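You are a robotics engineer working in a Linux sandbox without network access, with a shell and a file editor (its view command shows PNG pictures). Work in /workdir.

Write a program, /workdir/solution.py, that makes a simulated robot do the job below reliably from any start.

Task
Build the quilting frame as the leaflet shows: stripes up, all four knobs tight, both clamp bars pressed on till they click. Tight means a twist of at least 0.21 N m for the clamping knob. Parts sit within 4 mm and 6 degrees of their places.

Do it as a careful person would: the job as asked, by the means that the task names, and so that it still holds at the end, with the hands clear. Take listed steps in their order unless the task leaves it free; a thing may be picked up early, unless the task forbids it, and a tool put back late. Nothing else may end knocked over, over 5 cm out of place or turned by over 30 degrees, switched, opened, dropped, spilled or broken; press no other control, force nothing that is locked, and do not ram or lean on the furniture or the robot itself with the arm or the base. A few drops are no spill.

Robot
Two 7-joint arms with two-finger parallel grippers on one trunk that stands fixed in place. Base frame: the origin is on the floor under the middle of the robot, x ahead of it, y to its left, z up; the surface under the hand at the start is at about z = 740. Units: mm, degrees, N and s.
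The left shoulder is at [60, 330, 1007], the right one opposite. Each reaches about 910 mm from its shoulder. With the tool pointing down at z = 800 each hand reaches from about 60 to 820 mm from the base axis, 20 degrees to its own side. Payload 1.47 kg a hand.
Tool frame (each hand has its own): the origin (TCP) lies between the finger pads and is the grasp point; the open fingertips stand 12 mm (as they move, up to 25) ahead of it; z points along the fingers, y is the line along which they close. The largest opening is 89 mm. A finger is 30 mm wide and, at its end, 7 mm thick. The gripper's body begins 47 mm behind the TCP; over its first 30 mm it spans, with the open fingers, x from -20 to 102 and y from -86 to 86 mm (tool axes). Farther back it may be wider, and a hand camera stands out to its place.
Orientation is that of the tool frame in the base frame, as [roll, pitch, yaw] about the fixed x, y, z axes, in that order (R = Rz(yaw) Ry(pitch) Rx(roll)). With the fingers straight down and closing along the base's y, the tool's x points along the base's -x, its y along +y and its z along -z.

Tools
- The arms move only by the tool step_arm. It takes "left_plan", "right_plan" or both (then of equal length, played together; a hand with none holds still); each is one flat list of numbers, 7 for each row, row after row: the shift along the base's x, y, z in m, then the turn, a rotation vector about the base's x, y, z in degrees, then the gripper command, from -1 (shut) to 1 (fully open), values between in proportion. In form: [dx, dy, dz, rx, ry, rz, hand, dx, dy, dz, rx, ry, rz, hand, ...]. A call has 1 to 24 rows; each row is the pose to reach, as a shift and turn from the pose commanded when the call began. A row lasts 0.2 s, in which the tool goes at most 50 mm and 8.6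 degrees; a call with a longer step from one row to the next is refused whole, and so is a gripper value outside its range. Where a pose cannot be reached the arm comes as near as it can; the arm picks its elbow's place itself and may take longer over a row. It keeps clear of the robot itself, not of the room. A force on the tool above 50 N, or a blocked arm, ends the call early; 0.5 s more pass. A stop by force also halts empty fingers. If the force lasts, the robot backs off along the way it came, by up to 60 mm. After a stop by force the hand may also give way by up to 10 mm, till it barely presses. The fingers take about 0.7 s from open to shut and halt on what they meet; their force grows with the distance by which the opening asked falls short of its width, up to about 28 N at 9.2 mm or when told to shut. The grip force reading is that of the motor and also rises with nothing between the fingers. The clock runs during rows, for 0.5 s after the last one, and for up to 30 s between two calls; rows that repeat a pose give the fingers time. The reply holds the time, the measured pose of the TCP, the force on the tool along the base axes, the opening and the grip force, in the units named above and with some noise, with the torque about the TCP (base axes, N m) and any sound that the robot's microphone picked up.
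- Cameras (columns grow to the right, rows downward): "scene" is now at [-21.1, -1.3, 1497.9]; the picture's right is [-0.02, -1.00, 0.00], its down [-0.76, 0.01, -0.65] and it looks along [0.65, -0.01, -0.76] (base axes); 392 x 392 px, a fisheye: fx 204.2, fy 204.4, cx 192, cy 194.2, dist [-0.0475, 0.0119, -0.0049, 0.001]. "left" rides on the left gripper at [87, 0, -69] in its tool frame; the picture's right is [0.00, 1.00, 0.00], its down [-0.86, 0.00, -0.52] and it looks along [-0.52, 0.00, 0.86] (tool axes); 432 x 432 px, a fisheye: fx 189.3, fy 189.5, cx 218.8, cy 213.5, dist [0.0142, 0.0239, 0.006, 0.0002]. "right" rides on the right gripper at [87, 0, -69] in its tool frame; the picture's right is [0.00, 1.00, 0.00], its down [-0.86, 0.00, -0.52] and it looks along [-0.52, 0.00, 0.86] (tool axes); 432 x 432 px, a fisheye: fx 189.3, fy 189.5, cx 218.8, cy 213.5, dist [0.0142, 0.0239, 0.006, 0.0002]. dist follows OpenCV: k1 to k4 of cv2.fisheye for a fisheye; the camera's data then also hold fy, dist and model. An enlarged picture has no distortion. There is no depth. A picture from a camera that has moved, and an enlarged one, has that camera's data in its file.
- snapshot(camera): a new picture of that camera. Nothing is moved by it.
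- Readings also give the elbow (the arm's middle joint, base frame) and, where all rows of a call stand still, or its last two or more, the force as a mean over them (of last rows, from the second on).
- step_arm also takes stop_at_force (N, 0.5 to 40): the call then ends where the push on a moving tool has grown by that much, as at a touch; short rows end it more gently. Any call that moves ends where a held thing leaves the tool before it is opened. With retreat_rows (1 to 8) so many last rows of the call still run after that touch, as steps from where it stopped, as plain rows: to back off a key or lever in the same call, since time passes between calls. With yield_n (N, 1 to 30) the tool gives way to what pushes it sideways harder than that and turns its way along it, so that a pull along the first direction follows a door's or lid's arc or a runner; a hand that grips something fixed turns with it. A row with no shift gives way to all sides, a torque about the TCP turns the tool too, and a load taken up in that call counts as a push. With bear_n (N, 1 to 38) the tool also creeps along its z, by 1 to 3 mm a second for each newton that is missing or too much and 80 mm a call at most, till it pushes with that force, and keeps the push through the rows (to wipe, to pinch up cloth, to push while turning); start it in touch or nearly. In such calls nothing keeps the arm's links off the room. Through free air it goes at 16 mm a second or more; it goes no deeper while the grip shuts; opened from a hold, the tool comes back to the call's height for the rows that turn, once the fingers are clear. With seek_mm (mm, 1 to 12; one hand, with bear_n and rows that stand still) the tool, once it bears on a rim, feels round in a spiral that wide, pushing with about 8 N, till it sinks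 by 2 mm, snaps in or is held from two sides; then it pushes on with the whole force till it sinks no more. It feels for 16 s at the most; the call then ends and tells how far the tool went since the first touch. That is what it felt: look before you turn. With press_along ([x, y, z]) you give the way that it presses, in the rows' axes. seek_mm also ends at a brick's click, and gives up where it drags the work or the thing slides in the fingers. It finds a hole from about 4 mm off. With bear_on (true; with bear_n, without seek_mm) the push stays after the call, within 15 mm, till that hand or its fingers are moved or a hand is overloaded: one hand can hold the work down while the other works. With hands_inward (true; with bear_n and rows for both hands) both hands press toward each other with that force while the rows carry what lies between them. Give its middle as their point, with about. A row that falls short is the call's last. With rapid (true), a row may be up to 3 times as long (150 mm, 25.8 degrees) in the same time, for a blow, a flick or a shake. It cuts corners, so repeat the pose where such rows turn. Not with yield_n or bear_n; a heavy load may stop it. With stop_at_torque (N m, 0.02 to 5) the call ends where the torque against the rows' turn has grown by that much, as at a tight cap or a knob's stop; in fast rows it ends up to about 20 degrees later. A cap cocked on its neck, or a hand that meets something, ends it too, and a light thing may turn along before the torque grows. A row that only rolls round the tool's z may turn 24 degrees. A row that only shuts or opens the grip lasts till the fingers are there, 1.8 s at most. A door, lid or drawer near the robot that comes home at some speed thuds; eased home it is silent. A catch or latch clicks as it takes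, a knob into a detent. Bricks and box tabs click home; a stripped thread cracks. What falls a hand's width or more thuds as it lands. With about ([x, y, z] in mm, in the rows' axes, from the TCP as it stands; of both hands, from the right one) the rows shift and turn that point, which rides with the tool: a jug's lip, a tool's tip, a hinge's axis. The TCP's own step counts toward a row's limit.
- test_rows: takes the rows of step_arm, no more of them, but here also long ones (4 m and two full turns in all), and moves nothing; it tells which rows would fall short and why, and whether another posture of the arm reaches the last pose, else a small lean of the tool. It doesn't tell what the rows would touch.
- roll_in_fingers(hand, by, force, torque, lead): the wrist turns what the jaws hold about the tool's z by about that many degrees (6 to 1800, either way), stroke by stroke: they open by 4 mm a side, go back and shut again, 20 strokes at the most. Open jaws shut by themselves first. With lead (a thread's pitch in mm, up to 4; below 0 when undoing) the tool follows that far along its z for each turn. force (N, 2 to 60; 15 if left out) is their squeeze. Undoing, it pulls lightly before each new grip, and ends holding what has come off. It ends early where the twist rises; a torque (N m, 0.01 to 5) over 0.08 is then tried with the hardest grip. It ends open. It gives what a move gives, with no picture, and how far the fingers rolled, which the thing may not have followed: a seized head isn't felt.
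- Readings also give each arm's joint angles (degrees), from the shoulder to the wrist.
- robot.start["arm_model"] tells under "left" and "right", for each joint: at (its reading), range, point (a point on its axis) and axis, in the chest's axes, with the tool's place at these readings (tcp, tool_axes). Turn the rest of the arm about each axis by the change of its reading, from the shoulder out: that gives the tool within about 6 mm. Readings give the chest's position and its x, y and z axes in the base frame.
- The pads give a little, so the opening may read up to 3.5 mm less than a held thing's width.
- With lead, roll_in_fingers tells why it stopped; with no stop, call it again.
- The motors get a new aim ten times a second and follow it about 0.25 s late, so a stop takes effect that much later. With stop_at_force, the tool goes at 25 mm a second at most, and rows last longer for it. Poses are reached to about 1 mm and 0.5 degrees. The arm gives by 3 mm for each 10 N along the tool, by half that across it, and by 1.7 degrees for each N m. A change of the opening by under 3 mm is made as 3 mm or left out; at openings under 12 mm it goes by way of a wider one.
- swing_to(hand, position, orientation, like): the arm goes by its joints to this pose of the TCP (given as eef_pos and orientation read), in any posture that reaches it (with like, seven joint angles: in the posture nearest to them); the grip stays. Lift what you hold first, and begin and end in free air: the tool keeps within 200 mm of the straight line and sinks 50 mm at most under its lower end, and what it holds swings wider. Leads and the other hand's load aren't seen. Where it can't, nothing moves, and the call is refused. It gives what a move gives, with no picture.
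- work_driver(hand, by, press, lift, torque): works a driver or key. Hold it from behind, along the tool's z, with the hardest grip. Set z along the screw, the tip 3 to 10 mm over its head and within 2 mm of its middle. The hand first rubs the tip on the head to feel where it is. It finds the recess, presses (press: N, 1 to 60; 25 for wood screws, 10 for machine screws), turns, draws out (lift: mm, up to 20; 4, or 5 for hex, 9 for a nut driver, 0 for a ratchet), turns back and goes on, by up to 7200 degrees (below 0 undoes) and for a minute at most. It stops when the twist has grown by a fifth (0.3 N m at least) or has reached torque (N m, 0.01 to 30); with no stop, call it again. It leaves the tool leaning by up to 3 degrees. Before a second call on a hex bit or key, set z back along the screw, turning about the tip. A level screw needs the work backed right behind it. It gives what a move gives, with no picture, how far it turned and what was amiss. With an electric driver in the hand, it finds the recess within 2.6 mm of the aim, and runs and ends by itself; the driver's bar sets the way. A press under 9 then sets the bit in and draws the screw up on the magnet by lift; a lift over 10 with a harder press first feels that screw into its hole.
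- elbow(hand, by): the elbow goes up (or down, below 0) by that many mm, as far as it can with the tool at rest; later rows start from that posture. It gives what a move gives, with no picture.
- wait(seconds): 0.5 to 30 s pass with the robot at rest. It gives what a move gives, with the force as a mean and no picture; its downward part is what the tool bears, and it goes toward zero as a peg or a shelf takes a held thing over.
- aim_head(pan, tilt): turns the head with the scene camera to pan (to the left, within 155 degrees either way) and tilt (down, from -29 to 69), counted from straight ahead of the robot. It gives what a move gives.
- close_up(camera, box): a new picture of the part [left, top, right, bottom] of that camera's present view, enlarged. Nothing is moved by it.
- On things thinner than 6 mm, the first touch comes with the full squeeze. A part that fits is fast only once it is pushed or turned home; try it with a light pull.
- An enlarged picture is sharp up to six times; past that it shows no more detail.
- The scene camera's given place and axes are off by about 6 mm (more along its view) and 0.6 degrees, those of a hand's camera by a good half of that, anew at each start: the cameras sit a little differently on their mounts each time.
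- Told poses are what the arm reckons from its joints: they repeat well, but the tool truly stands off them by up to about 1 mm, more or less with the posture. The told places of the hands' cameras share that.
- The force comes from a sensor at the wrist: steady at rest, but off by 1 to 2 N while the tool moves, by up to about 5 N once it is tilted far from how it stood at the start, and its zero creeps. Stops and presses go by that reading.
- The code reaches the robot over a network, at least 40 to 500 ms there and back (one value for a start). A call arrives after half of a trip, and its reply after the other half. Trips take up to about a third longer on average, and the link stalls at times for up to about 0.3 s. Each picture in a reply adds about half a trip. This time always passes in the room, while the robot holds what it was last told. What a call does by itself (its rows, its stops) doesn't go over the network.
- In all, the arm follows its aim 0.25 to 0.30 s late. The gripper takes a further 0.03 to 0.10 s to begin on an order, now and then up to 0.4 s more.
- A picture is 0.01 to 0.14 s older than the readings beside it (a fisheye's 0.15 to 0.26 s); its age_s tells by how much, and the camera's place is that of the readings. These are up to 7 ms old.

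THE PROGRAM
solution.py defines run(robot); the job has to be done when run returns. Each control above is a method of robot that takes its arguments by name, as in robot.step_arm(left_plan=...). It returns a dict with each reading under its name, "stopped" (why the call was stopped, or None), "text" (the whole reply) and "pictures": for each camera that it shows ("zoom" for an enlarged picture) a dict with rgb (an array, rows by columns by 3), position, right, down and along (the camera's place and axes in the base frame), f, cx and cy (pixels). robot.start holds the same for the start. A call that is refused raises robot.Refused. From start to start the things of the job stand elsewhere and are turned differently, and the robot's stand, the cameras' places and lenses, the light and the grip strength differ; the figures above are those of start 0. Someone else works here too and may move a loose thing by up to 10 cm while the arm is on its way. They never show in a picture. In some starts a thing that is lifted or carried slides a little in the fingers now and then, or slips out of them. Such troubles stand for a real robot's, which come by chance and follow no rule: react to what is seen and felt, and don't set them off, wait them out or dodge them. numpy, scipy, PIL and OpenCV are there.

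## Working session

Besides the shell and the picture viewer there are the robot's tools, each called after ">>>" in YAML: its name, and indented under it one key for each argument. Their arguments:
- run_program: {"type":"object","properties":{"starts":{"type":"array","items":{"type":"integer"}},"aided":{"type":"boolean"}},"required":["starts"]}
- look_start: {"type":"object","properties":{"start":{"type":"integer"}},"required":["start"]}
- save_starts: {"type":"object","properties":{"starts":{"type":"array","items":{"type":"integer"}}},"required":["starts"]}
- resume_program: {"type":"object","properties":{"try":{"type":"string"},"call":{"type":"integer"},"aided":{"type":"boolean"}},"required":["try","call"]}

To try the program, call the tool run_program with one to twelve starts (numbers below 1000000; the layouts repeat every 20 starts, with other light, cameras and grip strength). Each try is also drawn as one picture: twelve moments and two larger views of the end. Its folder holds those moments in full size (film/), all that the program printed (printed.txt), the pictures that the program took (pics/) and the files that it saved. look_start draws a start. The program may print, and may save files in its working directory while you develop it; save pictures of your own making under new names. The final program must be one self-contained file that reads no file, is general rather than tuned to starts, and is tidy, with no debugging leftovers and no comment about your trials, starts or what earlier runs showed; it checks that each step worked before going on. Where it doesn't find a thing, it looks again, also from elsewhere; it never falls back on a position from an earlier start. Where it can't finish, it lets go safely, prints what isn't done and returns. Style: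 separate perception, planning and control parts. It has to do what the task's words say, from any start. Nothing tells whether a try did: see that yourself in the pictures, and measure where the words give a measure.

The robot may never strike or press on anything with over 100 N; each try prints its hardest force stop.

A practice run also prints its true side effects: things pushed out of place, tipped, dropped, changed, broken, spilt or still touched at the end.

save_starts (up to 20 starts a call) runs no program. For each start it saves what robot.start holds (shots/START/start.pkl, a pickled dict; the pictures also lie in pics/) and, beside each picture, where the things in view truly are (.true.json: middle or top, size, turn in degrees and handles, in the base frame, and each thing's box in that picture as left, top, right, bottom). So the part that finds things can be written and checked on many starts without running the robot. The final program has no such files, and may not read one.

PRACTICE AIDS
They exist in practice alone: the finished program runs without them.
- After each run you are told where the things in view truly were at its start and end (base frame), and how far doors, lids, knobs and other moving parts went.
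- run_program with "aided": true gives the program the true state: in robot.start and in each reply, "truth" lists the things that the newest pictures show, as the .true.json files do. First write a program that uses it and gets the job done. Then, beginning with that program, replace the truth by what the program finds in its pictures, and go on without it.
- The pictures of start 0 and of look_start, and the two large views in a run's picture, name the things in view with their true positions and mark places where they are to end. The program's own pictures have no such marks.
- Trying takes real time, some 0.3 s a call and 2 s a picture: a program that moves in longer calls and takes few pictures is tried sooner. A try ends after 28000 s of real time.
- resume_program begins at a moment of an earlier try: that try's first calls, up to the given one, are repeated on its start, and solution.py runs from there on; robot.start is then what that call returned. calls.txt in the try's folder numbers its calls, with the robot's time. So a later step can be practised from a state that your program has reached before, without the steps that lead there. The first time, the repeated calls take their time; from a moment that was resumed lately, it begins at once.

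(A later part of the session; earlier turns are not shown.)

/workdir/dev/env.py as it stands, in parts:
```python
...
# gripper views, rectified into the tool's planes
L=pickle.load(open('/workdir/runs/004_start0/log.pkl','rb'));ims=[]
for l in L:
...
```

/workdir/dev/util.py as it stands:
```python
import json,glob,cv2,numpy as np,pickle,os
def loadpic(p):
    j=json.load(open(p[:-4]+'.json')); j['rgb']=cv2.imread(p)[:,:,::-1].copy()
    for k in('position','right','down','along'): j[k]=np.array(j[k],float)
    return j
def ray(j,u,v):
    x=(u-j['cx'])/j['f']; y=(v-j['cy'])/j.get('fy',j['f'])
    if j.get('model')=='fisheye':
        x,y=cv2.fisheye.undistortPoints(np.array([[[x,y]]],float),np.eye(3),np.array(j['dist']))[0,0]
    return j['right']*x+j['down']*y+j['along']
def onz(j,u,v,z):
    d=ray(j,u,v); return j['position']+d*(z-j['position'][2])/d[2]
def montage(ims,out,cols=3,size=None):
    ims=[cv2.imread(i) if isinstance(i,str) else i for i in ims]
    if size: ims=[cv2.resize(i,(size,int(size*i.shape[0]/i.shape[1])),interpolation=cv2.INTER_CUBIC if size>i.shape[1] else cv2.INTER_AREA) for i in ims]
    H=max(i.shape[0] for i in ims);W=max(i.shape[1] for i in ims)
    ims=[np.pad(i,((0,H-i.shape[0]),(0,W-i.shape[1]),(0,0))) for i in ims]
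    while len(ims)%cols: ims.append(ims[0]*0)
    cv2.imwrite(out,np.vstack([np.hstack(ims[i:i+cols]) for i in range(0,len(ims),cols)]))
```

>>> run_program:
  starts: [20,25,26,27,29,33,34,35,36,37,38,39]
  aided: true

```text
start 20: the program ran to its end; ended at 56 s after 43 calls; force stops 0; side effects: none; picture: runs/011_start20/film.png
truly, at the start (base frame, mm): frame base middle [473.0, -178.0, 759.0], turned -90.0 degrees; frame leg middle [533.0, 12.0, 802.0], turned -90.0 degrees; frame leg middle [533.0, -368.0, 802.0], turned -90.0 degrees; frame leg middle [458.0, 12.0, 802.0], turned -90.0 degrees; frame leg middle [458.0, -368.0, 802.0], turned -90.0 degrees; short rail middle [512.0, 65.0, 754.0], turned -177.0 degrees; striped long rail middle [428.0, 132.0, 754.0], turned 0.0 degrees; short rail middle [482.0, -416.0, 754.0], turned -1.0 degrees; striped long rail middle [428.0, -488.0, 754.0], turned 0.0 degrees; clamping knob middle [308.0, 67.0, 756.0], turned 63.0 degrees; clamping knob middle [316.0, -164.0, 756.0], turned 20.0 degrees; clamping knob middle [292.0, -227.0, 756.0], turned -34.0 degrees; clamping knob middle [254.0, -299.0, 755.0], turned -85.0 degrees; clamp bar middle [546.0, 209.0, 759.0], turned 16.0 degrees; clamp bar middle [540.0, -563.0, 760.0], turned -173.0 degrees; red project board middle [428.0, -178.0, 744.0], turned -90.0 degrees
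truly, at the end (base frame, mm): frame base middle [473.0, -178.0, 759.0], turned -90.0 degrees; frame leg middle [533.0, 12.0, 802.0], turned -90.0 degrees; frame leg middle [533.0, -368.0, 802.0], turned -90.0 degrees; frame leg middle [458.0, 12.0, 802.0], turned -90.0 degrees; frame leg middle [458.0, -368.0, 802.0], turned -90.0 degrees; short rail middle [512.0, 65.0, 754.0], turned -177.0 degrees; striped long rail middle [428.0, 132.0, 754.0], turned 0.0 degrees; short rail middle [482.0, -416.0, 754.0], turned -1.0 degrees; striped long rail middle [428.0, -488.0, 754.0], turned 0.0 degrees; clamping knob middle [308.0, 67.0, 756.0], turned 63.0 degrees; clamping knob middle [316.0, -164.0, 756.0], turned 20.0 degrees; clamping knob middle [292.0, -227.0, 756.0], turned -34.0 degrees; clamping knob middle [254.0, -299.0, 755.0], turned -85.0 degrees; clamp bar middle [546.0, 209.0, 759.0], turned 16.0 degrees; clamp bar middle [540.0, -563.0, 760.0], turned -173.0 degrees; bar rest middle [448.0, -553.0, 755.0], turned -90.0 degrees

start 25: the program ran to its end; ended at 54 s after 39 calls; force stops 0; side effects: none; picture: runs/011_start25/film.png
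truly, at the start (base frame, mm): frame base middle [518.0, -37.0, 759.0], turned -89.0 degrees; frame leg middle [576.0, 153.0, 802.0], turned -89.0 degrees; frame leg middle [580.0, -227.0, 802.0], turned -89.0 degrees; frame leg middle [501.0, 152.0, 802.0], turned -89.0 degrees; frame leg middle [505.0, -228.0, 802.0], turned -89.0 degrees; short rail middle [566.0, 221.0, 754.0], turned 175.0 degrees; striped long rail middle [470.0, 272.0, 754.0], turned 1.0 degrees; short rail middle [516.0, -287.0, 754.0], turned 1.0 degrees; striped long rail middle [542.0, -336.0, 754.0], turned -177.0 degrees; clamping knob middle [307.0, -117.0, 753.0], turned -69.0 degrees; clamping knob middle [376.0, -47.0, 756.0], turned 151.0 degrees; clamping knob middle [322.0, -51.0, 756.0], turned -90.0 degrees; clamping knob middle [334.0, -229.0, 756.0], turned -169.0 degrees; clamp bar middle [489.0, 370.0, 756.0], turned 161.0 degrees; clamp bar middle [501.0, -458.0, 751.0], turned 177.0 degrees; red project board middle [473.0, -38.0, 744.0], turned -89.0 degrees
truly, at the end (base frame, mm): frame base middle [518.0, -37.0, 759.0], turned -89.0 degrees; frame leg middle [576.0, 153.0, 802.0], turned -89.0 degrees; frame leg middle [580.0, -227.0, 802.0], turned -89.0 degrees; frame leg middle [501.0, 152.0, 802.0], turned -89.0 degrees; frame leg middle [505.0, -228.0, 802.0], turned -89.0 degrees; short rail middle [566.0, 221.0, 754.0], turned 175.0 degrees; striped long rail middle [470.0, 272.0, 754.0], turned 1.0 degrees; short rail middle [516.0, -287.0, 754.0], turned 1.0 degrees; striped long rail middle [542.0, -336.0, 754.0], turned -177.0 degrees; clamping knob middle [307.0, -117.0, 753.0], turned -69.0 degrees; clamping knob middle [376.0, -47.0, 756.0],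 turned 151.0 degrees; clamping knob middle [322.0, -51.0, 756.0], turned -90.0 degrees; clamping knob middle [334.0, -229.0, 756.0], turned -169.0 degrees; clamp bar middle [489.0, 370.0, 756.0], turned 161.0 degrees; clamp bar middle [501.0, -458.0, 751.0], turned 177.0 degrees; bar rest middle [497.0, -413.0, 755.0], turned -89.0 degrees

start 26: the program ran to its end; ended at 47 s after 43 calls; force stops 0; side effects: none; picture: runs/011_start26/film.png
truly, at the start (base frame, mm): frame base middle [475.0, 24.0, 759.0], turned -90.0 degrees; frame leg middle [536.0, 213.0, 802.0], turned -90.0 degrees; frame leg middle [534.0, -167.0, 802.0], turned -90.0 degrees; frame leg middle [461.0, 214.0, 802.0], turned -90.0 degrees; frame leg middle [459.0, -166.0, 802.0], turned -90.0 degrees; short rail middle [461.0, 302.0, 754.0], turned -18.0 degrees; striped long rail middle [269.0, 206.0, 751.0], turned -90.0 degrees; short rail middle [469.0, -226.0, 754.0], turned 0.0 degrees; striped long rail middle [429.0, -286.0, 754.0], turned 0.0 degrees; clamping knob middle [339.0, 113.0, 756.0], turned -115.0 degrees; clamping knob middle [320.0, 207.0, 756.0], turned -21.0 degrees; clamping knob middle [324.0, 54.0, 756.0], turned -173.0 degrees; clamping knob middle [288.0, -75.0, 756.0], turned 47.0 degrees; clamp bar middle [346.0, 402.0, 762.0], turned -157.0 degrees; clamp bar middle [394.0, -388.0, 756.0], turned 26.0 degrees; red project board middle [430.0, 24.0, 744.0], turned -90.0 degrees
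truly, at the end (base frame, mm): frame base middle [475.0, 24.0, 759.0], turned -90.0 degrees; frame leg middle [536.0, 213.0, 802.0], turned -90.0 degrees; frame leg middle [534.0, -167.0, 802.0], turned -90.0 degrees; frame leg middle [461.0, 214.0, 802.0], turned -90.0 degrees; frame leg middle [459.0, -166.0, 802.0], turned -90.0 degrees; short rail middle [461.0, 302.0, 754.0], turned -18.0 degrees; striped long rail middle [269.0, 206.0, 751.0], turned -90.0 degrees; short rail middle [469.0, -226.0, 754.0], turned 0.0 degrees; striped long rail middle [429.0, -286.0, 754.0], turned 0.0 degrees; clamping knob middle [339.0, 113.0, 756.0], turned -115.0 degrees; clamping knob middle [320.0, 207.0, 756.0], turned -21.0 degrees; clamping knob middle [324.0, 54.0, 756.0], turned -173.0 degrees; clamping knob middle [288.0, -75.0, 756.0], turned 47.0 degrees; clamp bar middle [346.0, 402.0, 762.0], turned -157.0 degrees; clamp bar middle [394.0, -388.0, 756.0], turned 26.0 degrees; bar rest middle [452.0, 399.0, 755.0], turned -90.0 degrees
REACH l t 7.5 [436.6, 298.8, 971.6] [-179.7, 0.0, -123.0] F [-0.2, 0.0, 0.0] T [0.0, -0.03, 0.0] op 88.9 0.0 left hand out of reach, approached as far as the arm can: row 7 (row 7: joint 2, 7 at its end (1 is at the shoulder); short by 20.0 mm and 7.0 degrees)
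REACH l t 8.5 [423.5, 310.1, 961.5] [-179.9, -0.5, -120.6] F [0.1, 0.0, 0.2] T [0.02, 0.01, 0.0] op 88.9 0.1 left hand out of reach, approached as far as the arm can: row 1 (row 1: joint 2, 7 at its end (1 is at the shoulder); short by 19.0 mm and 3.0 degrees)
REACH l t 12.7 [378.7, 243.9, 884.4] [179.7, 0.2, -137.7] F [-0.2, 0.0, -0.1] T [-0.01, -0.01, 0.01] op 88.9 0.2 left hand out of reach, approached as far as the arm can: row 5 (row 5: joint 2, 7 at its end (1 is at the shoulder); short by 23.0 mm and 3.0 degrees)
REACH l t 13.7 [378.2, 244.2, 884.3] [179.9, 0.0, -137.7] F [-0.1, 0.2, 0.0] T [-0.03, 0.0, 0.01] op 88.9 0.1 left hand out of reach, approached as far as the arm can: row 1 (row 1: joint 2, 7 at its end (1 is at the shoulder); short by 25.0 mm and 8.0 degrees)
REACH l t 14.7 [383.8, 238.2, 889.3] [-179.9, -0.6, -138.2] F [-0.2, 0.2, -0.1] T [-0.03, -0.02, -0.01] op 88.9 0.0 left hand out of reach, approached as far as the arm can: row 1 (row 1: joint 2, 7 at its end (1 is at the shoulder); short by 32.0 mm and 0.0 degrees)
REACH l t 16.1 [457.7, 220.3, 907.2] [-166.9, -11.5, -141.1] F [0.0, 0.1, 0.1] T [0.0, 0.0, -0.01] op 88.9 0.0 left hand out of reach, approached as far as the arm can: row 3 (row 3: joint 7 at its end (1 is at the shoulder); short by 24.0 mm and 5.0 degrees)
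REACH l t 17.1 [457.5, 220.4, 907.1] [-166.9, -11.4, -141.0] F [0.1, -0.1, 0.1] T [0.02, 0.01, -0.01] op 88.9 0.1 left hand out of reach, approached as far as the arm can: row 1 (row 1: joint 7 at its end (1 is at the shoulder); short by 11.0 mm and 8.0 degrees)

start 27: the program ran to its end; ended at 57 s after 43 calls; force stops 0; side effects: none; picture: runs/011_start27/film.png
truly, at the start (base frame, mm): frame base middle [573.0, -28.0, 759.0], turned -90.0 degrees; frame leg middle [633.0, 162.0, 802.0], turned -90.0 degrees; frame leg middle [633.0, -218.0, 802.0], turned -90.0 degrees; frame leg middle [558.0, 162.0, 802.0], turned -90.0 degrees; frame leg middle [558.0, -218.0, 802.0], turned -90.0 degrees; short rail middle [424.0, 206.0, 754.0], turned -2.0 degrees; striped long rail middle [528.0, 282.0, 754.0], turned 0.0 degrees; short rail middle [568.0, -278.0, 754.0], turned 0.0 degrees; striped long rail middle [672.0, -329.0, 754.0], turned 176.0 degrees; clamping knob middle [599.0, 216.0, 756.0], turned 133.0 degrees; clamping knob middle [380.0, -192.0, 756.0], turned 34.0 degrees; clamping knob middle [399.0, 7.0, 756.0], turned -19.0 degrees; clamping knob middle [507.0, -209.0, 756.0], turned -17.0 degrees; clamp bar middle [476.0, 397.0, 757.0], turned 51.0 degrees; clamp bar middle [518.0, -458.0, 754.0], turned 27.0 degrees; red project board middle [528.0, -28.0, 744.0], turned -90.0 degrees
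truly, at the end (base frame, mm): frame base middle [573.0, -28.0, 759.0], turned -90.0 degrees; frame leg middle [633.0, 162.0, 802.0], turned -90.0 degrees; frame leg middle [633.0, -218.0, 802.0], turned -90.0 degrees; frame leg middle [558.0, 162.0, 802.0], turned -90.0 degrees; frame leg middle [558.0, -218.0, 802.0], turned -90.0 degrees; short rail middle [424.0, 206.0, 754.0], turned -2.0 degrees; striped long rail middle [528.0, 282.0, 754.0], turned 0.0 degrees; short rail middle [568.0, -278.0, 754.0], turned 0.0 degrees; striped long rail middle [672.0, -329.0, 754.0], turned 176.0 degrees; clamping knob middle [599.0, 216.0, 756.0], turned 133.0 degrees; clamping knob middle [380.0, -192.0, 756.0], turned 34.0 degrees; clamping knob middle [399.0, 7.0, 756.0], turned -19.0 degrees; clamping knob middle [507.0, -209.0, 756.0], turned -17.0 degrees; clamp bar middle [476.0, 397.0, 757.0], turned 51.0 degrees; clamp bar middle [518.0, -458.0, 754.0], turned 27.0 degrees; bar rest middle [548.0, -403.0, 755.0], turned -90.0 degrees

start 29: the program ran to its end; ended at 58 s after 43 calls; force stops 0; side effects: none; picture: runs/011_start29/film.png
truly, at the start (base frame, mm): frame base middle [516.0, -103.0, 759.0], turned -92.0 degrees; frame leg middle [581.0, 86.0, 802.0], turned -92.0 degrees; frame leg middle [571.0, -294.0, 802.0], turned -92.0 degrees; frame leg middle [506.0, 88.0, 802.0], turned -92.0 degrees; frame leg middle [496.0, -292.0, 802.0], turned -92.0 degrees; short rail middle [518.0, 147.0, 754.0], turned -2.0 degrees; striped long rail middle [480.0, 208.0, 754.0], turned -2.0 degrees; short rail middle [505.0, -352.0, 754.0], turned -2.0 degrees; striped long rail middle [463.0, -411.0, 754.0], turned -2.0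 degrees; clamping knob middle [325.0, -6.0, 756.0], turned 43.0 degrees; clamping knob middle [330.0, 90.0, 756.0], turned -14.0 degrees; clamping knob middle [414.0, -304.0, 756.0], turned 133.0 degrees; clamping knob middle [324.0, -207.0, 756.0], turned 31.0 degrees; clamp bar middle [537.0, 327.0, 750.0], turned 16.0 degrees; clamp bar middle [459.0, -543.0, 748.0], turned -164.0 degrees; bar rest middle [501.0, 273.0, 755.0], turned -92.0 degrees
truly, at the end (base frame, mm): frame base middle [516.0, -103.0, 759.0], turned -92.0 degrees; frame leg middle [581.0, 86.0, 802.0], turned -92.0 degrees; frame leg middle [571.0, -294.0, 802.0], turned -92.0 degrees; frame leg middle [506.0, 88.0, 802.0], turned -92.0 degrees; frame leg middle [496.0, -292.0, 802.0], turned -92.0 degrees; short rail middle [518.0, 147.0, 754.0], turned -2.0 degrees; striped long rail middle [480.0, 208.0, 754.0], turned -2.0 degrees; short rail middle [505.0, -352.0, 754.0], turned -2.0 degrees; striped long rail middle [463.0, -411.0, 754.0], turned -2.0 degrees; clamping knob middle [325.0, -6.0, 756.0], turned 43.0 degrees; clamping knob middle [330.0, 90.0, 756.0], turned -14.0 degrees; clamping knob middle [414.0, -304.0, 756.0], turned 133.0 degrees; clamping knob middle [324.0, -207.0, 756.0], turned 31.0 degrees; clamp bar middle [537.0, 327.0, 750.0], turned 16.0 degrees; clamp bar middle [459.0, -543.0, 748.0], turned -164.0 degrees; bar rest middle [481.0, -477.0, 755.0], turned -92.0 degrees

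start 33: the program ran to its end; ended at 58 s after 43 calls; force stops 0; side effects: none; picture: runs/011_start33/film.png
truly, at the start (base frame, mm): frame base middle [423.0, -163.0, 759.0], turned -89.0 degrees; frame leg middle [480.0, 28.0, 802.0], turned -89.0 degrees; frame leg middle [486.0, -352.0, 802.0], turned -89.0 degrees; frame leg middle [405.0, 27.0, 802.0], turned -89.0 degrees; frame leg middle [411.0, -353.0, 802.0], turned -89.0 degrees; short rail middle [456.0, 95.0, 754.0], turned -5.0 degrees; striped long rail middle [262.0, 183.0, 754.0], turned 91.0 degrees; short rail middle [315.0, -415.0, 754.0], turned -5.0 degrees; striped long rail middle [383.0, -473.0, 754.0], turned 1.0 degrees; clamping knob middle [299.0, -208.0, 756.0], turned -7.0 degrees; clamping knob middle [211.0, -21.0, 753.0], turned -93.0 degrees; clamping knob middle [214.0, -274.0, 753.0], turned -87.0 degrees; clamping knob middle [266.0, -131.0, 756.0], turned 86.0 degrees; clamp bar middle [500.0, 225.0, 758.0], turned -174.0 degrees; clamp bar middle [478.0, -577.0, 754.0], turned -135.0 degrees; quilting frame leaflet middle [698.0, -195.0, 873.0], turned -84.0 degrees
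truly, at the end (base frame, mm): frame base middle [423.0, -163.0, 759.0], turned -89.0 degrees; frame leg middle [480.0, 28.0, 802.0], turned -89.0 degrees; frame leg middle [486.0, -352.0, 802.0], turned -89.0 degrees; frame leg middle [405.0, 27.0, 802.0], turned -89.0 degrees; frame leg middle [411.0, -353.0, 802.0], turned -89.0 degrees; short rail middle [456.0, 95.0, 754.0], turned -5.0 degrees; striped long rail middle [262.0, 183.0, 754.0], turned 91.0 degrees; short rail middle [315.0, -415.0, 754.0], turned -5.0 degrees; striped long rail middle [383.0, -473.0, 754.0], turned 1.0 degrees; clamping knob middle [299.0, -208.0, 756.0], turned -7.0 degrees; clamping knob middle [211.0, -21.0, 753.0], turned -93.0 degrees; clamping knob middle [214.0, -274.0, 753.0], turned -87.0 degrees; clamping knob middle [266.0, -131.0, 756.0], turned 86.0 degrees; clamp bar middle [500.0, 225.0, 758.0], turned -174.0 degrees; clamp bar middle [478.0, -577.0, 754.0], turned -135.0 degrees; bar rest middle [404.0, -538.0, 755.0], turned -89.0 degrees

start 34: the program ran to its end; ended at 57 s after 43 calls; force stops 0; side effects: none; picture: runs/011_start34/film.png
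truly, at the start (base frame, mm): frame base middle [418.0, -52.0, 759.0], turned -90.0 degrees; frame leg middle [478.0, 138.0, 802.0], turned -90.0 degrees; frame leg middle [478.0, -242.0, 802.0], turned -90.0 degrees; frame leg middle [403.0, 138.0, 802.0], turned -90.0 degrees; frame leg middle [403.0, -242.0, 802.0], turned -90.0 degrees; short rail middle [413.0, 198.0, 754.0], turned 0.0 degrees; striped long rail middle [373.0, 258.0, 754.0], turned 0.0 degrees; short rail middle [413.0, -302.0, 754.0], turned 0.0 degrees; striped long rail middle [374.0, -362.0, 754.0], turned 0.0 degrees; clamping knob middle [243.0, -24.0, 756.0], turned -166.0 degrees; clamping knob middle [233.0, 200.0, 756.0], turned -102.0 degrees; clamping knob middle [254.0, 60.0, 756.0], turned 137.0 degrees; clamping knob middle [249.0, -219.0, 756.0], turned -45.0 degrees; clamp bar middle [452.0, 368.0, 756.0], turned 81.0 degrees; clamp bar middle [373.0, -452.0, 757.0], turned -38.0 degrees; bar rest middle [393.0, 322.0, 755.0], turned -90.0 degrees
truly, at the end (base frame, mm): frame base middle [418.0, -52.0, 759.0], turned -90.0 degrees; frame leg middle [478.0, 138.0, 802.0], turned -90.0 degrees; frame leg middle [478.0, -242.0, 802.0], turned -90.0 degrees; frame leg middle [403.0, 138.0, 802.0], turned -90.0 degrees; frame leg middle [403.0, -242.0, 802.0], turned -90.0 degrees; short rail middle [413.0, 198.0, 754.0], turned 0.0 degrees; striped long rail middle [373.0, 258.0, 754.0], turned 0.0 degrees; short rail middle [413.0, -302.0, 754.0], turned 0.0 degrees; striped long rail middle [374.0, -362.0, 754.0], turned 0.0 degrees; clamping knob middle [243.0, -24.0, 756.0], turned -166.0 degrees; clamping knob middle [233.0, 200.0, 756.0], turned -102.0 degrees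; clamping knob middle [254.0, 60.0, 756.0], turned 137.0 degrees; clamping knob middle [249.0, -219.0, 756.0], turned -45.0 degrees; clamp bar middle [452.0, 368.0, 756.0], turned 81.0 degrees; clamp bar middle [373.0, -452.0, 757.0], turned -38.0 degrees; bar rest middle [392.0, -427.0, 755.0], turned -90.0 degrees

start 35: the program ran to its end; ended at 60 s after 43 calls; force stops 0; side effects: none; picture: runs/011_start35/film.png
truly, at the start (base frame, mm): frame base middle [564.0, -71.0, 759.0], turned -89.0 degrees; frame leg middle [621.0, 120.0, 802.0], turned -89.0 degrees; frame leg middle [627.0, -260.0, 802.0], turned -89.0 degrees; frame leg middle [546.0, 118.0, 802.0], turned -89.0 degrees; frame leg middle [552.0, -261.0, 802.0], turned -89.0 degrees; short rail middle [555.0, 179.0, 754.0], turned 1.0 degrees; striped long rail middle [590.0, 229.0, 754.0], turned 177.0 degrees; short rail middle [563.0, -321.0, 754.0], turned 1.0 degrees; striped long rail middle [524.0, -382.0, 754.0], turned 1.0 degrees; clamping knob middle [411.0, 96.0, 756.0], turned 177.0 degrees; clamping knob middle [390.0, 150.0, 756.0], turned -49.0 degrees; clamping knob middle [412.0, -306.0, 756.0], turned 90.0 degrees; clamping knob middle [435.0, -163.0, 756.0], turned 93.0 degrees; clamp bar middle [614.0, 346.0, 757.0], turned -15.0 degrees; clamp bar middle [565.0, -480.0, 757.0], turned -147.0 degrees; bar rest middle [533.0, 303.0, 755.0], turned -89.0 degrees
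truly, at the end (base frame, mm): frame base middle [564.0, -71.0, 759.0], turned -89.0 degrees; frame leg middle [621.0, 120.0, 802.0], turned -89.0 degrees; frame leg middle [627.0, -260.0, 802.0], turned -89.0 degrees; frame leg middle [546.0, 118.0, 802.0], turned -89.0 degrees; frame leg middle [552.0, -261.0, 802.0], turned -89.0 degrees; short rail middle [555.0, 179.0, 754.0], turned 1.0 degrees; striped long rail middle [590.0, 229.0, 754.0], turned 177.0 degrees; short rail middle [563.0, -321.0, 754.0], turned 1.0 degrees; striped long rail middle [524.0, -382.0, 754.0], turned 1.0 degrees; clamping knob middle [411.0, 96.0, 756.0], turned 177.0 degrees; clamping knob middle [390.0, 150.0, 756.0], turned -49.0 degrees; clamping knob middle [412.0, -306.0, 756.0], turned 90.0 degrees; clamping knob middle [435.0, -163.0, 756.0], turned 93.0 degrees; clamp bar middle [614.0, 346.0, 757.0], turned -15.0 degrees; clamp bar middle [565.0, -480.0, 757.0], turned -147.0 degrees; bar rest middle [546.0, -447.0, 755.0], turned -89.0 degrees

start 36: the program ran to its end; ended at 58 s after 43 calls; force stops 0; side effects: none; picture: runs/011_start36/film.png
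truly, at the start (base frame, mm): frame base middle [558.0, -169.0, 759.0], turned -88.0 degrees; frame leg middle [612.0, 23.0, 802.0], turned -88.0 degrees; frame leg middle [624.0, -357.0, 802.0], turned -88.0 degrees; frame leg middle [537.0, 20.0, 802.0], turned -88.0 degrees; frame leg middle [550.0, -360.0, 802.0], turned -88.0 degrees; short rail middle [545.0, 81.0, 754.0], turned 2.0 degrees; striped long rail middle [503.0, 139.0, 754.0], turned 2.0 degrees; short rail middle [561.0, -419.0, 754.0], turned 2.0 degrees; striped long rail middle [523.0, -480.0, 754.0], turned 2.0 degrees; clamping knob middle [495.0, 31.0, 756.0], turned -61.0 degrees; clamping knob middle [367.0, -203.0, 756.0], turned -92.0 degrees; clamping knob middle [485.0, -375.0, 756.0], turned -92.0 degrees; clamping knob middle [372.0, -112.0, 756.0], turned 103.0 degrees; clamp bar middle [553.0, 257.0, 750.0], turned -174.0 degrees; clamp bar middle [546.0, -545.0, 764.0], turned 2.0 degrees; bar rest middle [521.0, 205.0, 755.0], turned -88.0 degrees
truly, at the end (base frame, mm): frame base middle [558.0, -169.0, 759.0], turned -88.0 degrees; frame leg middle [612.0, 23.0, 802.0], turned -88.0 degrees; frame leg middle [624.0, -357.0, 802.0], turned -88.0 degrees; frame leg middle [537.0, 20.0, 802.0], turned -88.0 degrees; frame leg middle [550.0, -360.0, 802.0], turned -88.0 degrees; short rail middle [545.0, 81.0, 754.0], turned 2.0 degrees; striped long rail middle [503.0, 139.0, 754.0], turned 2.0 degrees; short rail middle [561.0, -419.0, 754.0], turned 2.0 degrees; striped long rail middle [523.0, -480.0, 754.0], turned 2.0 degrees; clamping knob middle [495.0, 31.0, 756.0], turned -61.0 degrees; clamping knob middle [367.0, -203.0, 756.0], turned -92.0 degrees; clamping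 knob middle [485.0, -375.0, 756.0], turned -92.0 degrees; clamping knob middle [372.0, -112.0, 756.0], turned 103.0 degrees; clamp bar middle [553.0, 257.0, 750.0], turned -174.0 degrees; clamp bar middle [546.0, -545.0, 764.0], turned 2.0 degrees; bar rest middle [546.0, -545.0, 755.0], turned -88.0 degrees

start 37: the program ran to its end; ended at 69 s after 39 calls; force stops 0; side effects: none; picture: runs/011_start37/film.png
truly, at the start (base frame, mm): frame base middle [563.0, -80.0, 759.0], turned -91.0 degrees; frame leg middle [625.0, 110.0, 802.0], turned -91.0 degrees; frame leg middle [621.0, -270.0, 802.0], turned -91.0 degrees; frame leg middle [550.0, 110.0, 802.0], turned -91.0 degrees; frame leg middle [546.0, -270.0, 802.0], turned -91.0 degrees; short rail middle [500.0, 171.0, 754.0], turned -6.0 degrees; striped long rail middle [521.0, 231.0, 754.0], turned -1.0 degrees; short rail middle [555.0, -330.0, 754.0], turned -1.0 degrees; striped long rail middle [603.0, -511.0, 746.0], turned 2.0 degrees; clamping knob middle [407.0, -274.0, 756.0], turned 56.0 degrees; clamping knob middle [376.0, -157.0, 756.0], turned 83.0 degrees; clamping knob middle [473.0, -270.0, 756.0], turned -172.0 degrees; clamping knob middle [411.0, -334.0, 756.0], turned 27.0 degrees; clamp bar middle [475.0, 348.0, 756.0], turned 127.0 degrees; clamp bar middle [547.0, -396.0, 758.0], turned 10.0 degrees; red project board middle [518.0, -79.0, 744.0], turned -91.0 degrees
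truly, at the end (base frame, mm): frame base middle [563.0, -80.0, 759.0], turned -91.0 degrees; frame leg middle [625.0, 110.0, 802.0], turned -91.0 degrees; frame leg middle [621.0, -270.0, 802.0], turned -91.0 degrees; frame leg middle [550.0, 110.0, 802.0], turned -91.0 degrees; frame leg middle [546.0, -270.0, 802.0], turned -91.0 degrees; short rail middle [500.0, 171.0, 754.0], turned -6.0 degrees; striped long rail middle [521.0, 231.0, 754.0], turned -1.0 degrees; short rail middle [555.0, -330.0, 754.0], turned -1.0 degrees; striped long rail middle [603.0, -511.0, 746.0], turned 2.0 degrees; clamping knob middle [407.0, -274.0, 756.0], turned 56.0 degrees; clamping knob middle [376.0, -157.0, 756.0], turned 83.0 degrees; clamping knob middle [473.0, -270.0, 756.0], turned -172.0 degrees; clamping knob middle [411.0, -334.0, 756.0], turned 27.0 degrees; clamp bar middle [475.0, 348.0, 756.0], turned 127.0 degrees; clamp bar middle [547.0, -396.0, 758.0], turned 10.0 degrees; bar rest middle [534.0, -454.0, 755.0], turned -91.0 degrees

start 38: the program ran to its end; ended at 62 s after 43 calls; force stops 0; side effects: none; picture: runs/011_start38/film.png
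truly, at the start (base frame, mm): frame base middle [468.0, 29.0, 759.0], turned -89.0 degrees; frame leg middle [526.0, 220.0, 802.0], turned -89.0 degrees; frame leg middle [530.0, -160.0, 802.0], turned -89.0 degrees; frame leg middle [451.0, 219.0, 802.0], turned -89.0 degrees; frame leg middle [455.0, -161.0, 802.0], turned -89.0 degrees; short rail middle [410.0, 277.0, 754.0], turned 180.0 degrees; striped long rail middle [531.0, 336.0, 754.0], turned 0.0 degrees; short rail middle [465.0, -221.0, 754.0], turned 1.0 degrees; striped long rail middle [426.0, -281.0, 754.0], turned 1.0 degrees; clamping knob middle [248.0, 106.0, 755.0], turned 84.0 degrees; clamping knob middle [386.0, -158.0, 756.0], turned 103.0 degrees; clamping knob middle [341.0, 177.0, 756.0], turned 105.0 degrees; clamping knob middle [319.0, -169.0, 756.0], turned -90.0 degrees; clamp bar middle [472.0, 449.0, 750.0], turned -177.0 degrees; clamp bar middle [476.0, -337.0, 763.0], turned 165.0 degrees; bar rest middle [439.0, 404.0, 755.0], turned -89.0 degrees
truly, at the end (base frame, mm): frame base middle [468.0, 29.0, 759.0], turned -89.0 degrees; frame leg middle [526.0, 220.0, 802.0], turned -89.0 degrees; frame leg middle [530.0, -160.0, 802.0], turned -89.0 degrees; frame leg middle [451.0, 219.0, 802.0], turned -89.0 degrees; frame leg middle [455.0, -161.0, 802.0], turned -89.0 degrees; short rail middle [410.0, 277.0, 754.0], turned 180.0 degrees; striped long rail middle [531.0, 336.0, 754.0], turned 0.0 degrees; short rail middle [465.0, -221.0, 754.0], turned 1.0 degrees; striped long rail middle [426.0, -281.0, 754.0], turned 1.0 degrees; clamping knob middle [248.0, 106.0, 755.0], turned 84.0 degrees; clamping knob middle [386.0, -158.0, 756.0], turned 103.0 degrees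; clamping knob middle [341.0, 177.0, 756.0], turned 105.0 degrees; clamping knob middle [319.0, -169.0, 756.0], turned -90.0 degrees; clamp bar middle [472.0, 449.0, 750.0], turned -177.0 degrees; clamp bar middle [476.0, -337.0, 763.0], turned 165.0 degrees; bar rest middle [439.0, 404.0, 755.0], turned -89.0 degrees
REACH l t 9.5 [431.6, 313.2, 971.9] [179.9, -0.2, -119.7] F [-0.1, -0.1, 0.2] T [0.0, -0.03, -0.01] op 88.7 0.1 left hand out of reach, approached as far as the arm can: row 7 (row 7: joint 2, 7 at its end (1 is at the shoulder); short by 10.0 mm and 4.0 degrees)
REACH l t 11.1 [431.4, 317.7, 970.6] [179.9, -0.2, -119.2] F [-0.1, -0.1, 0.2] T [0.0, -0.01, 0.0] op 88.7 0.0 left hand out of reach, approached as far as the arm can: row 1 (row 1: joint 2, 7 at its end (1 is at the shoulder); short by 32.0 mm and 5.0 degrees)
REACH l t 17.0 [339.0, 244.4, 885.0] [-180.0, -0.4, -137.3] F [0.2, 0.1, 0.0] T [-0.03, 0.02, -0.01] op 88.7 0.0 left hand out of reach, approached as far as the arm can: row 7 (row 7: joint 2, 7 at its end (1 is at the shoulder); short by 37.0 mm and 3.0 degrees)
REACH l t 18.8 [338.2, 244.5, 884.9] [-180.0, -0.4, -137.3] F [0.0, -0.1, 0.1] T [0.01, 0.0, 0.0] op 88.7 0.0 left hand out of reach, approached as far as the arm can: row 1 (row 1: joint 2, 7 at its end (1 is at the shoulder); short by 29.0 mm and 8.0 degrees)
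REACH l t 20.5 [345.6, 238.3, 889.9] [-180.0, -0.4, -137.3] F [-0.2, 0.0, 0.1] T [-0.02, -0.01, -0.01] op 88.7 0.1 left hand out of reach, approached as far as the arm can: row 1 (row 1: joint 2, 7 at its end (1 is at the shoulder); short by 34.0 mm and 0.0 degrees)
REACH l t 25.0 [504.0, 213.2, 922.3] [-156.2, -19.0, -144.3] F [0.0, 0.1, 0.8] T [0.04, 0.0, -0.01] op 88.7 0.2 left hand out of reach, approached as far as the arm can: row 1 (row 1: joint 7 at its end (1 is at the shoulder); short by 11.0 mm and 8.0 degrees)
REACH r t 57.2 [378.5, 16.7, 969.6] [-179.3, -0.6, -17.9] F [0.2, -0.2, -0.2] T [0.03, 0.03, 0.0] op 88.7 0.0 right hand out of reach, approached as far as the arm can: row 20 (row 20: the arm would meet the other arm; short by 3.0 mm and 2.0 degrees)

start 39: the program ran to its end; ended at 56 s after 43 calls; force stops 0; side effects: none; picture: runs/011_start39/film.png
truly, at the start (base frame, mm): frame base middle [473.0, -128.0, 759.0], turned -90.0 degrees; frame leg middle [533.0, 62.0, 802.0], turned -90.0 degrees; frame leg middle [533.0, -318.0, 802.0], turned -90.0 degrees; frame leg middle [458.0, 62.0, 802.0], turned -90.0 degrees; frame leg middle [458.0, -318.0, 802.0], turned -90.0 degrees; short rail middle [527.0, 131.0, 754.0], turned -8.0 degrees; striped long rail middle [428.0, 182.0, 754.0], turned 0.0 degrees; short rail middle [468.0, -378.0, 754.0], turned 0.0 degrees; striped long rail middle [428.0, -438.0, 754.0], turned 0.0 degrees; clamping knob middle [265.0, -82.0, 753.0], turned 144.0 degrees; clamping knob middle [326.0, -350.0, 756.0], turned 118.0 degrees; clamping knob middle [264.0, -212.0, 752.0], turned -58.0 degrees; clamping knob middle [341.0, -104.0, 756.0], turned -44.0 degrees; clamp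 bar middle [522.0, 262.0, 764.0], turned -18.0 degrees; clamp bar middle [388.0, -547.0, 759.0], turned 123.0 degrees; bar rest middle [448.0, 247.0, 755.0], turned -90.0 degrees
truly, at the end (base frame, mm): frame base middle [473.0, -128.0, 759.0], turned -90.0 degrees; frame leg middle [533.0, 62.0, 802.0], turned -90.0 degrees; frame leg middle [533.0, -318.0, 802.0], turned -90.0 degrees; frame leg middle [458.0, 62.0, 802.0], turned -90.0 degrees; frame leg middle [458.0, -318.0, 802.0], turned -90.0 degrees; short rail middle [527.0, 131.0, 754.0], turned -8.0 degrees; striped long rail middle [428.0, 182.0, 754.0], turned 0.0 degrees; short rail middle [468.0, -378.0, 754.0], turned 0.0 degrees; striped long rail middle [428.0, -438.0, 754.0], turned 0.0 degrees; clamping knob middle [265.0, -82.0, 753.0], turned 144.0 degrees; clamping knob middle [326.0, -350.0, 756.0], turned 118.0 degrees; clamping knob middle [264.0, -212.0, 752.0], turned -58.0 degrees; clamping knob middle [341.0, -104.0, 756.0], turned -44.0 degrees; clamp bar middle [522.0, 262.0, 764.0], turned -18.0 degrees; clamp bar middle [388.0, -547.0, 759.0], turned 123.0 degrees; bar rest middle [449.0, -503.0, 755.0], turned -90.0 degrees
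```

```bash
cd /workdir/dev; python3 - <<'E'
from util import *
for tag,out in(('bar','m0'),('knob','m1')):
    ims=[]
    for d in sorted(glob.glob('/workdir/runs/01[01]_*')):
        for l in pickle.load(open(d+'/log.pkl','rb')):
            if l['tag']==tag:
                im=cv2.resize(l['pic']['rgb'][:,:,::-1],(200,200) if tag=='bar' else (130,130),interpolation=cv2.INTER_AREA);cv2.putText(im,d[-2:]+l['side'][0],(2,12),0,.45,(0,255,255));ims.append(im)
    montage(ims,f'/workdir/{out}.png',8 if tag=='bar' else 10)
E
```

```text
(no output)
```

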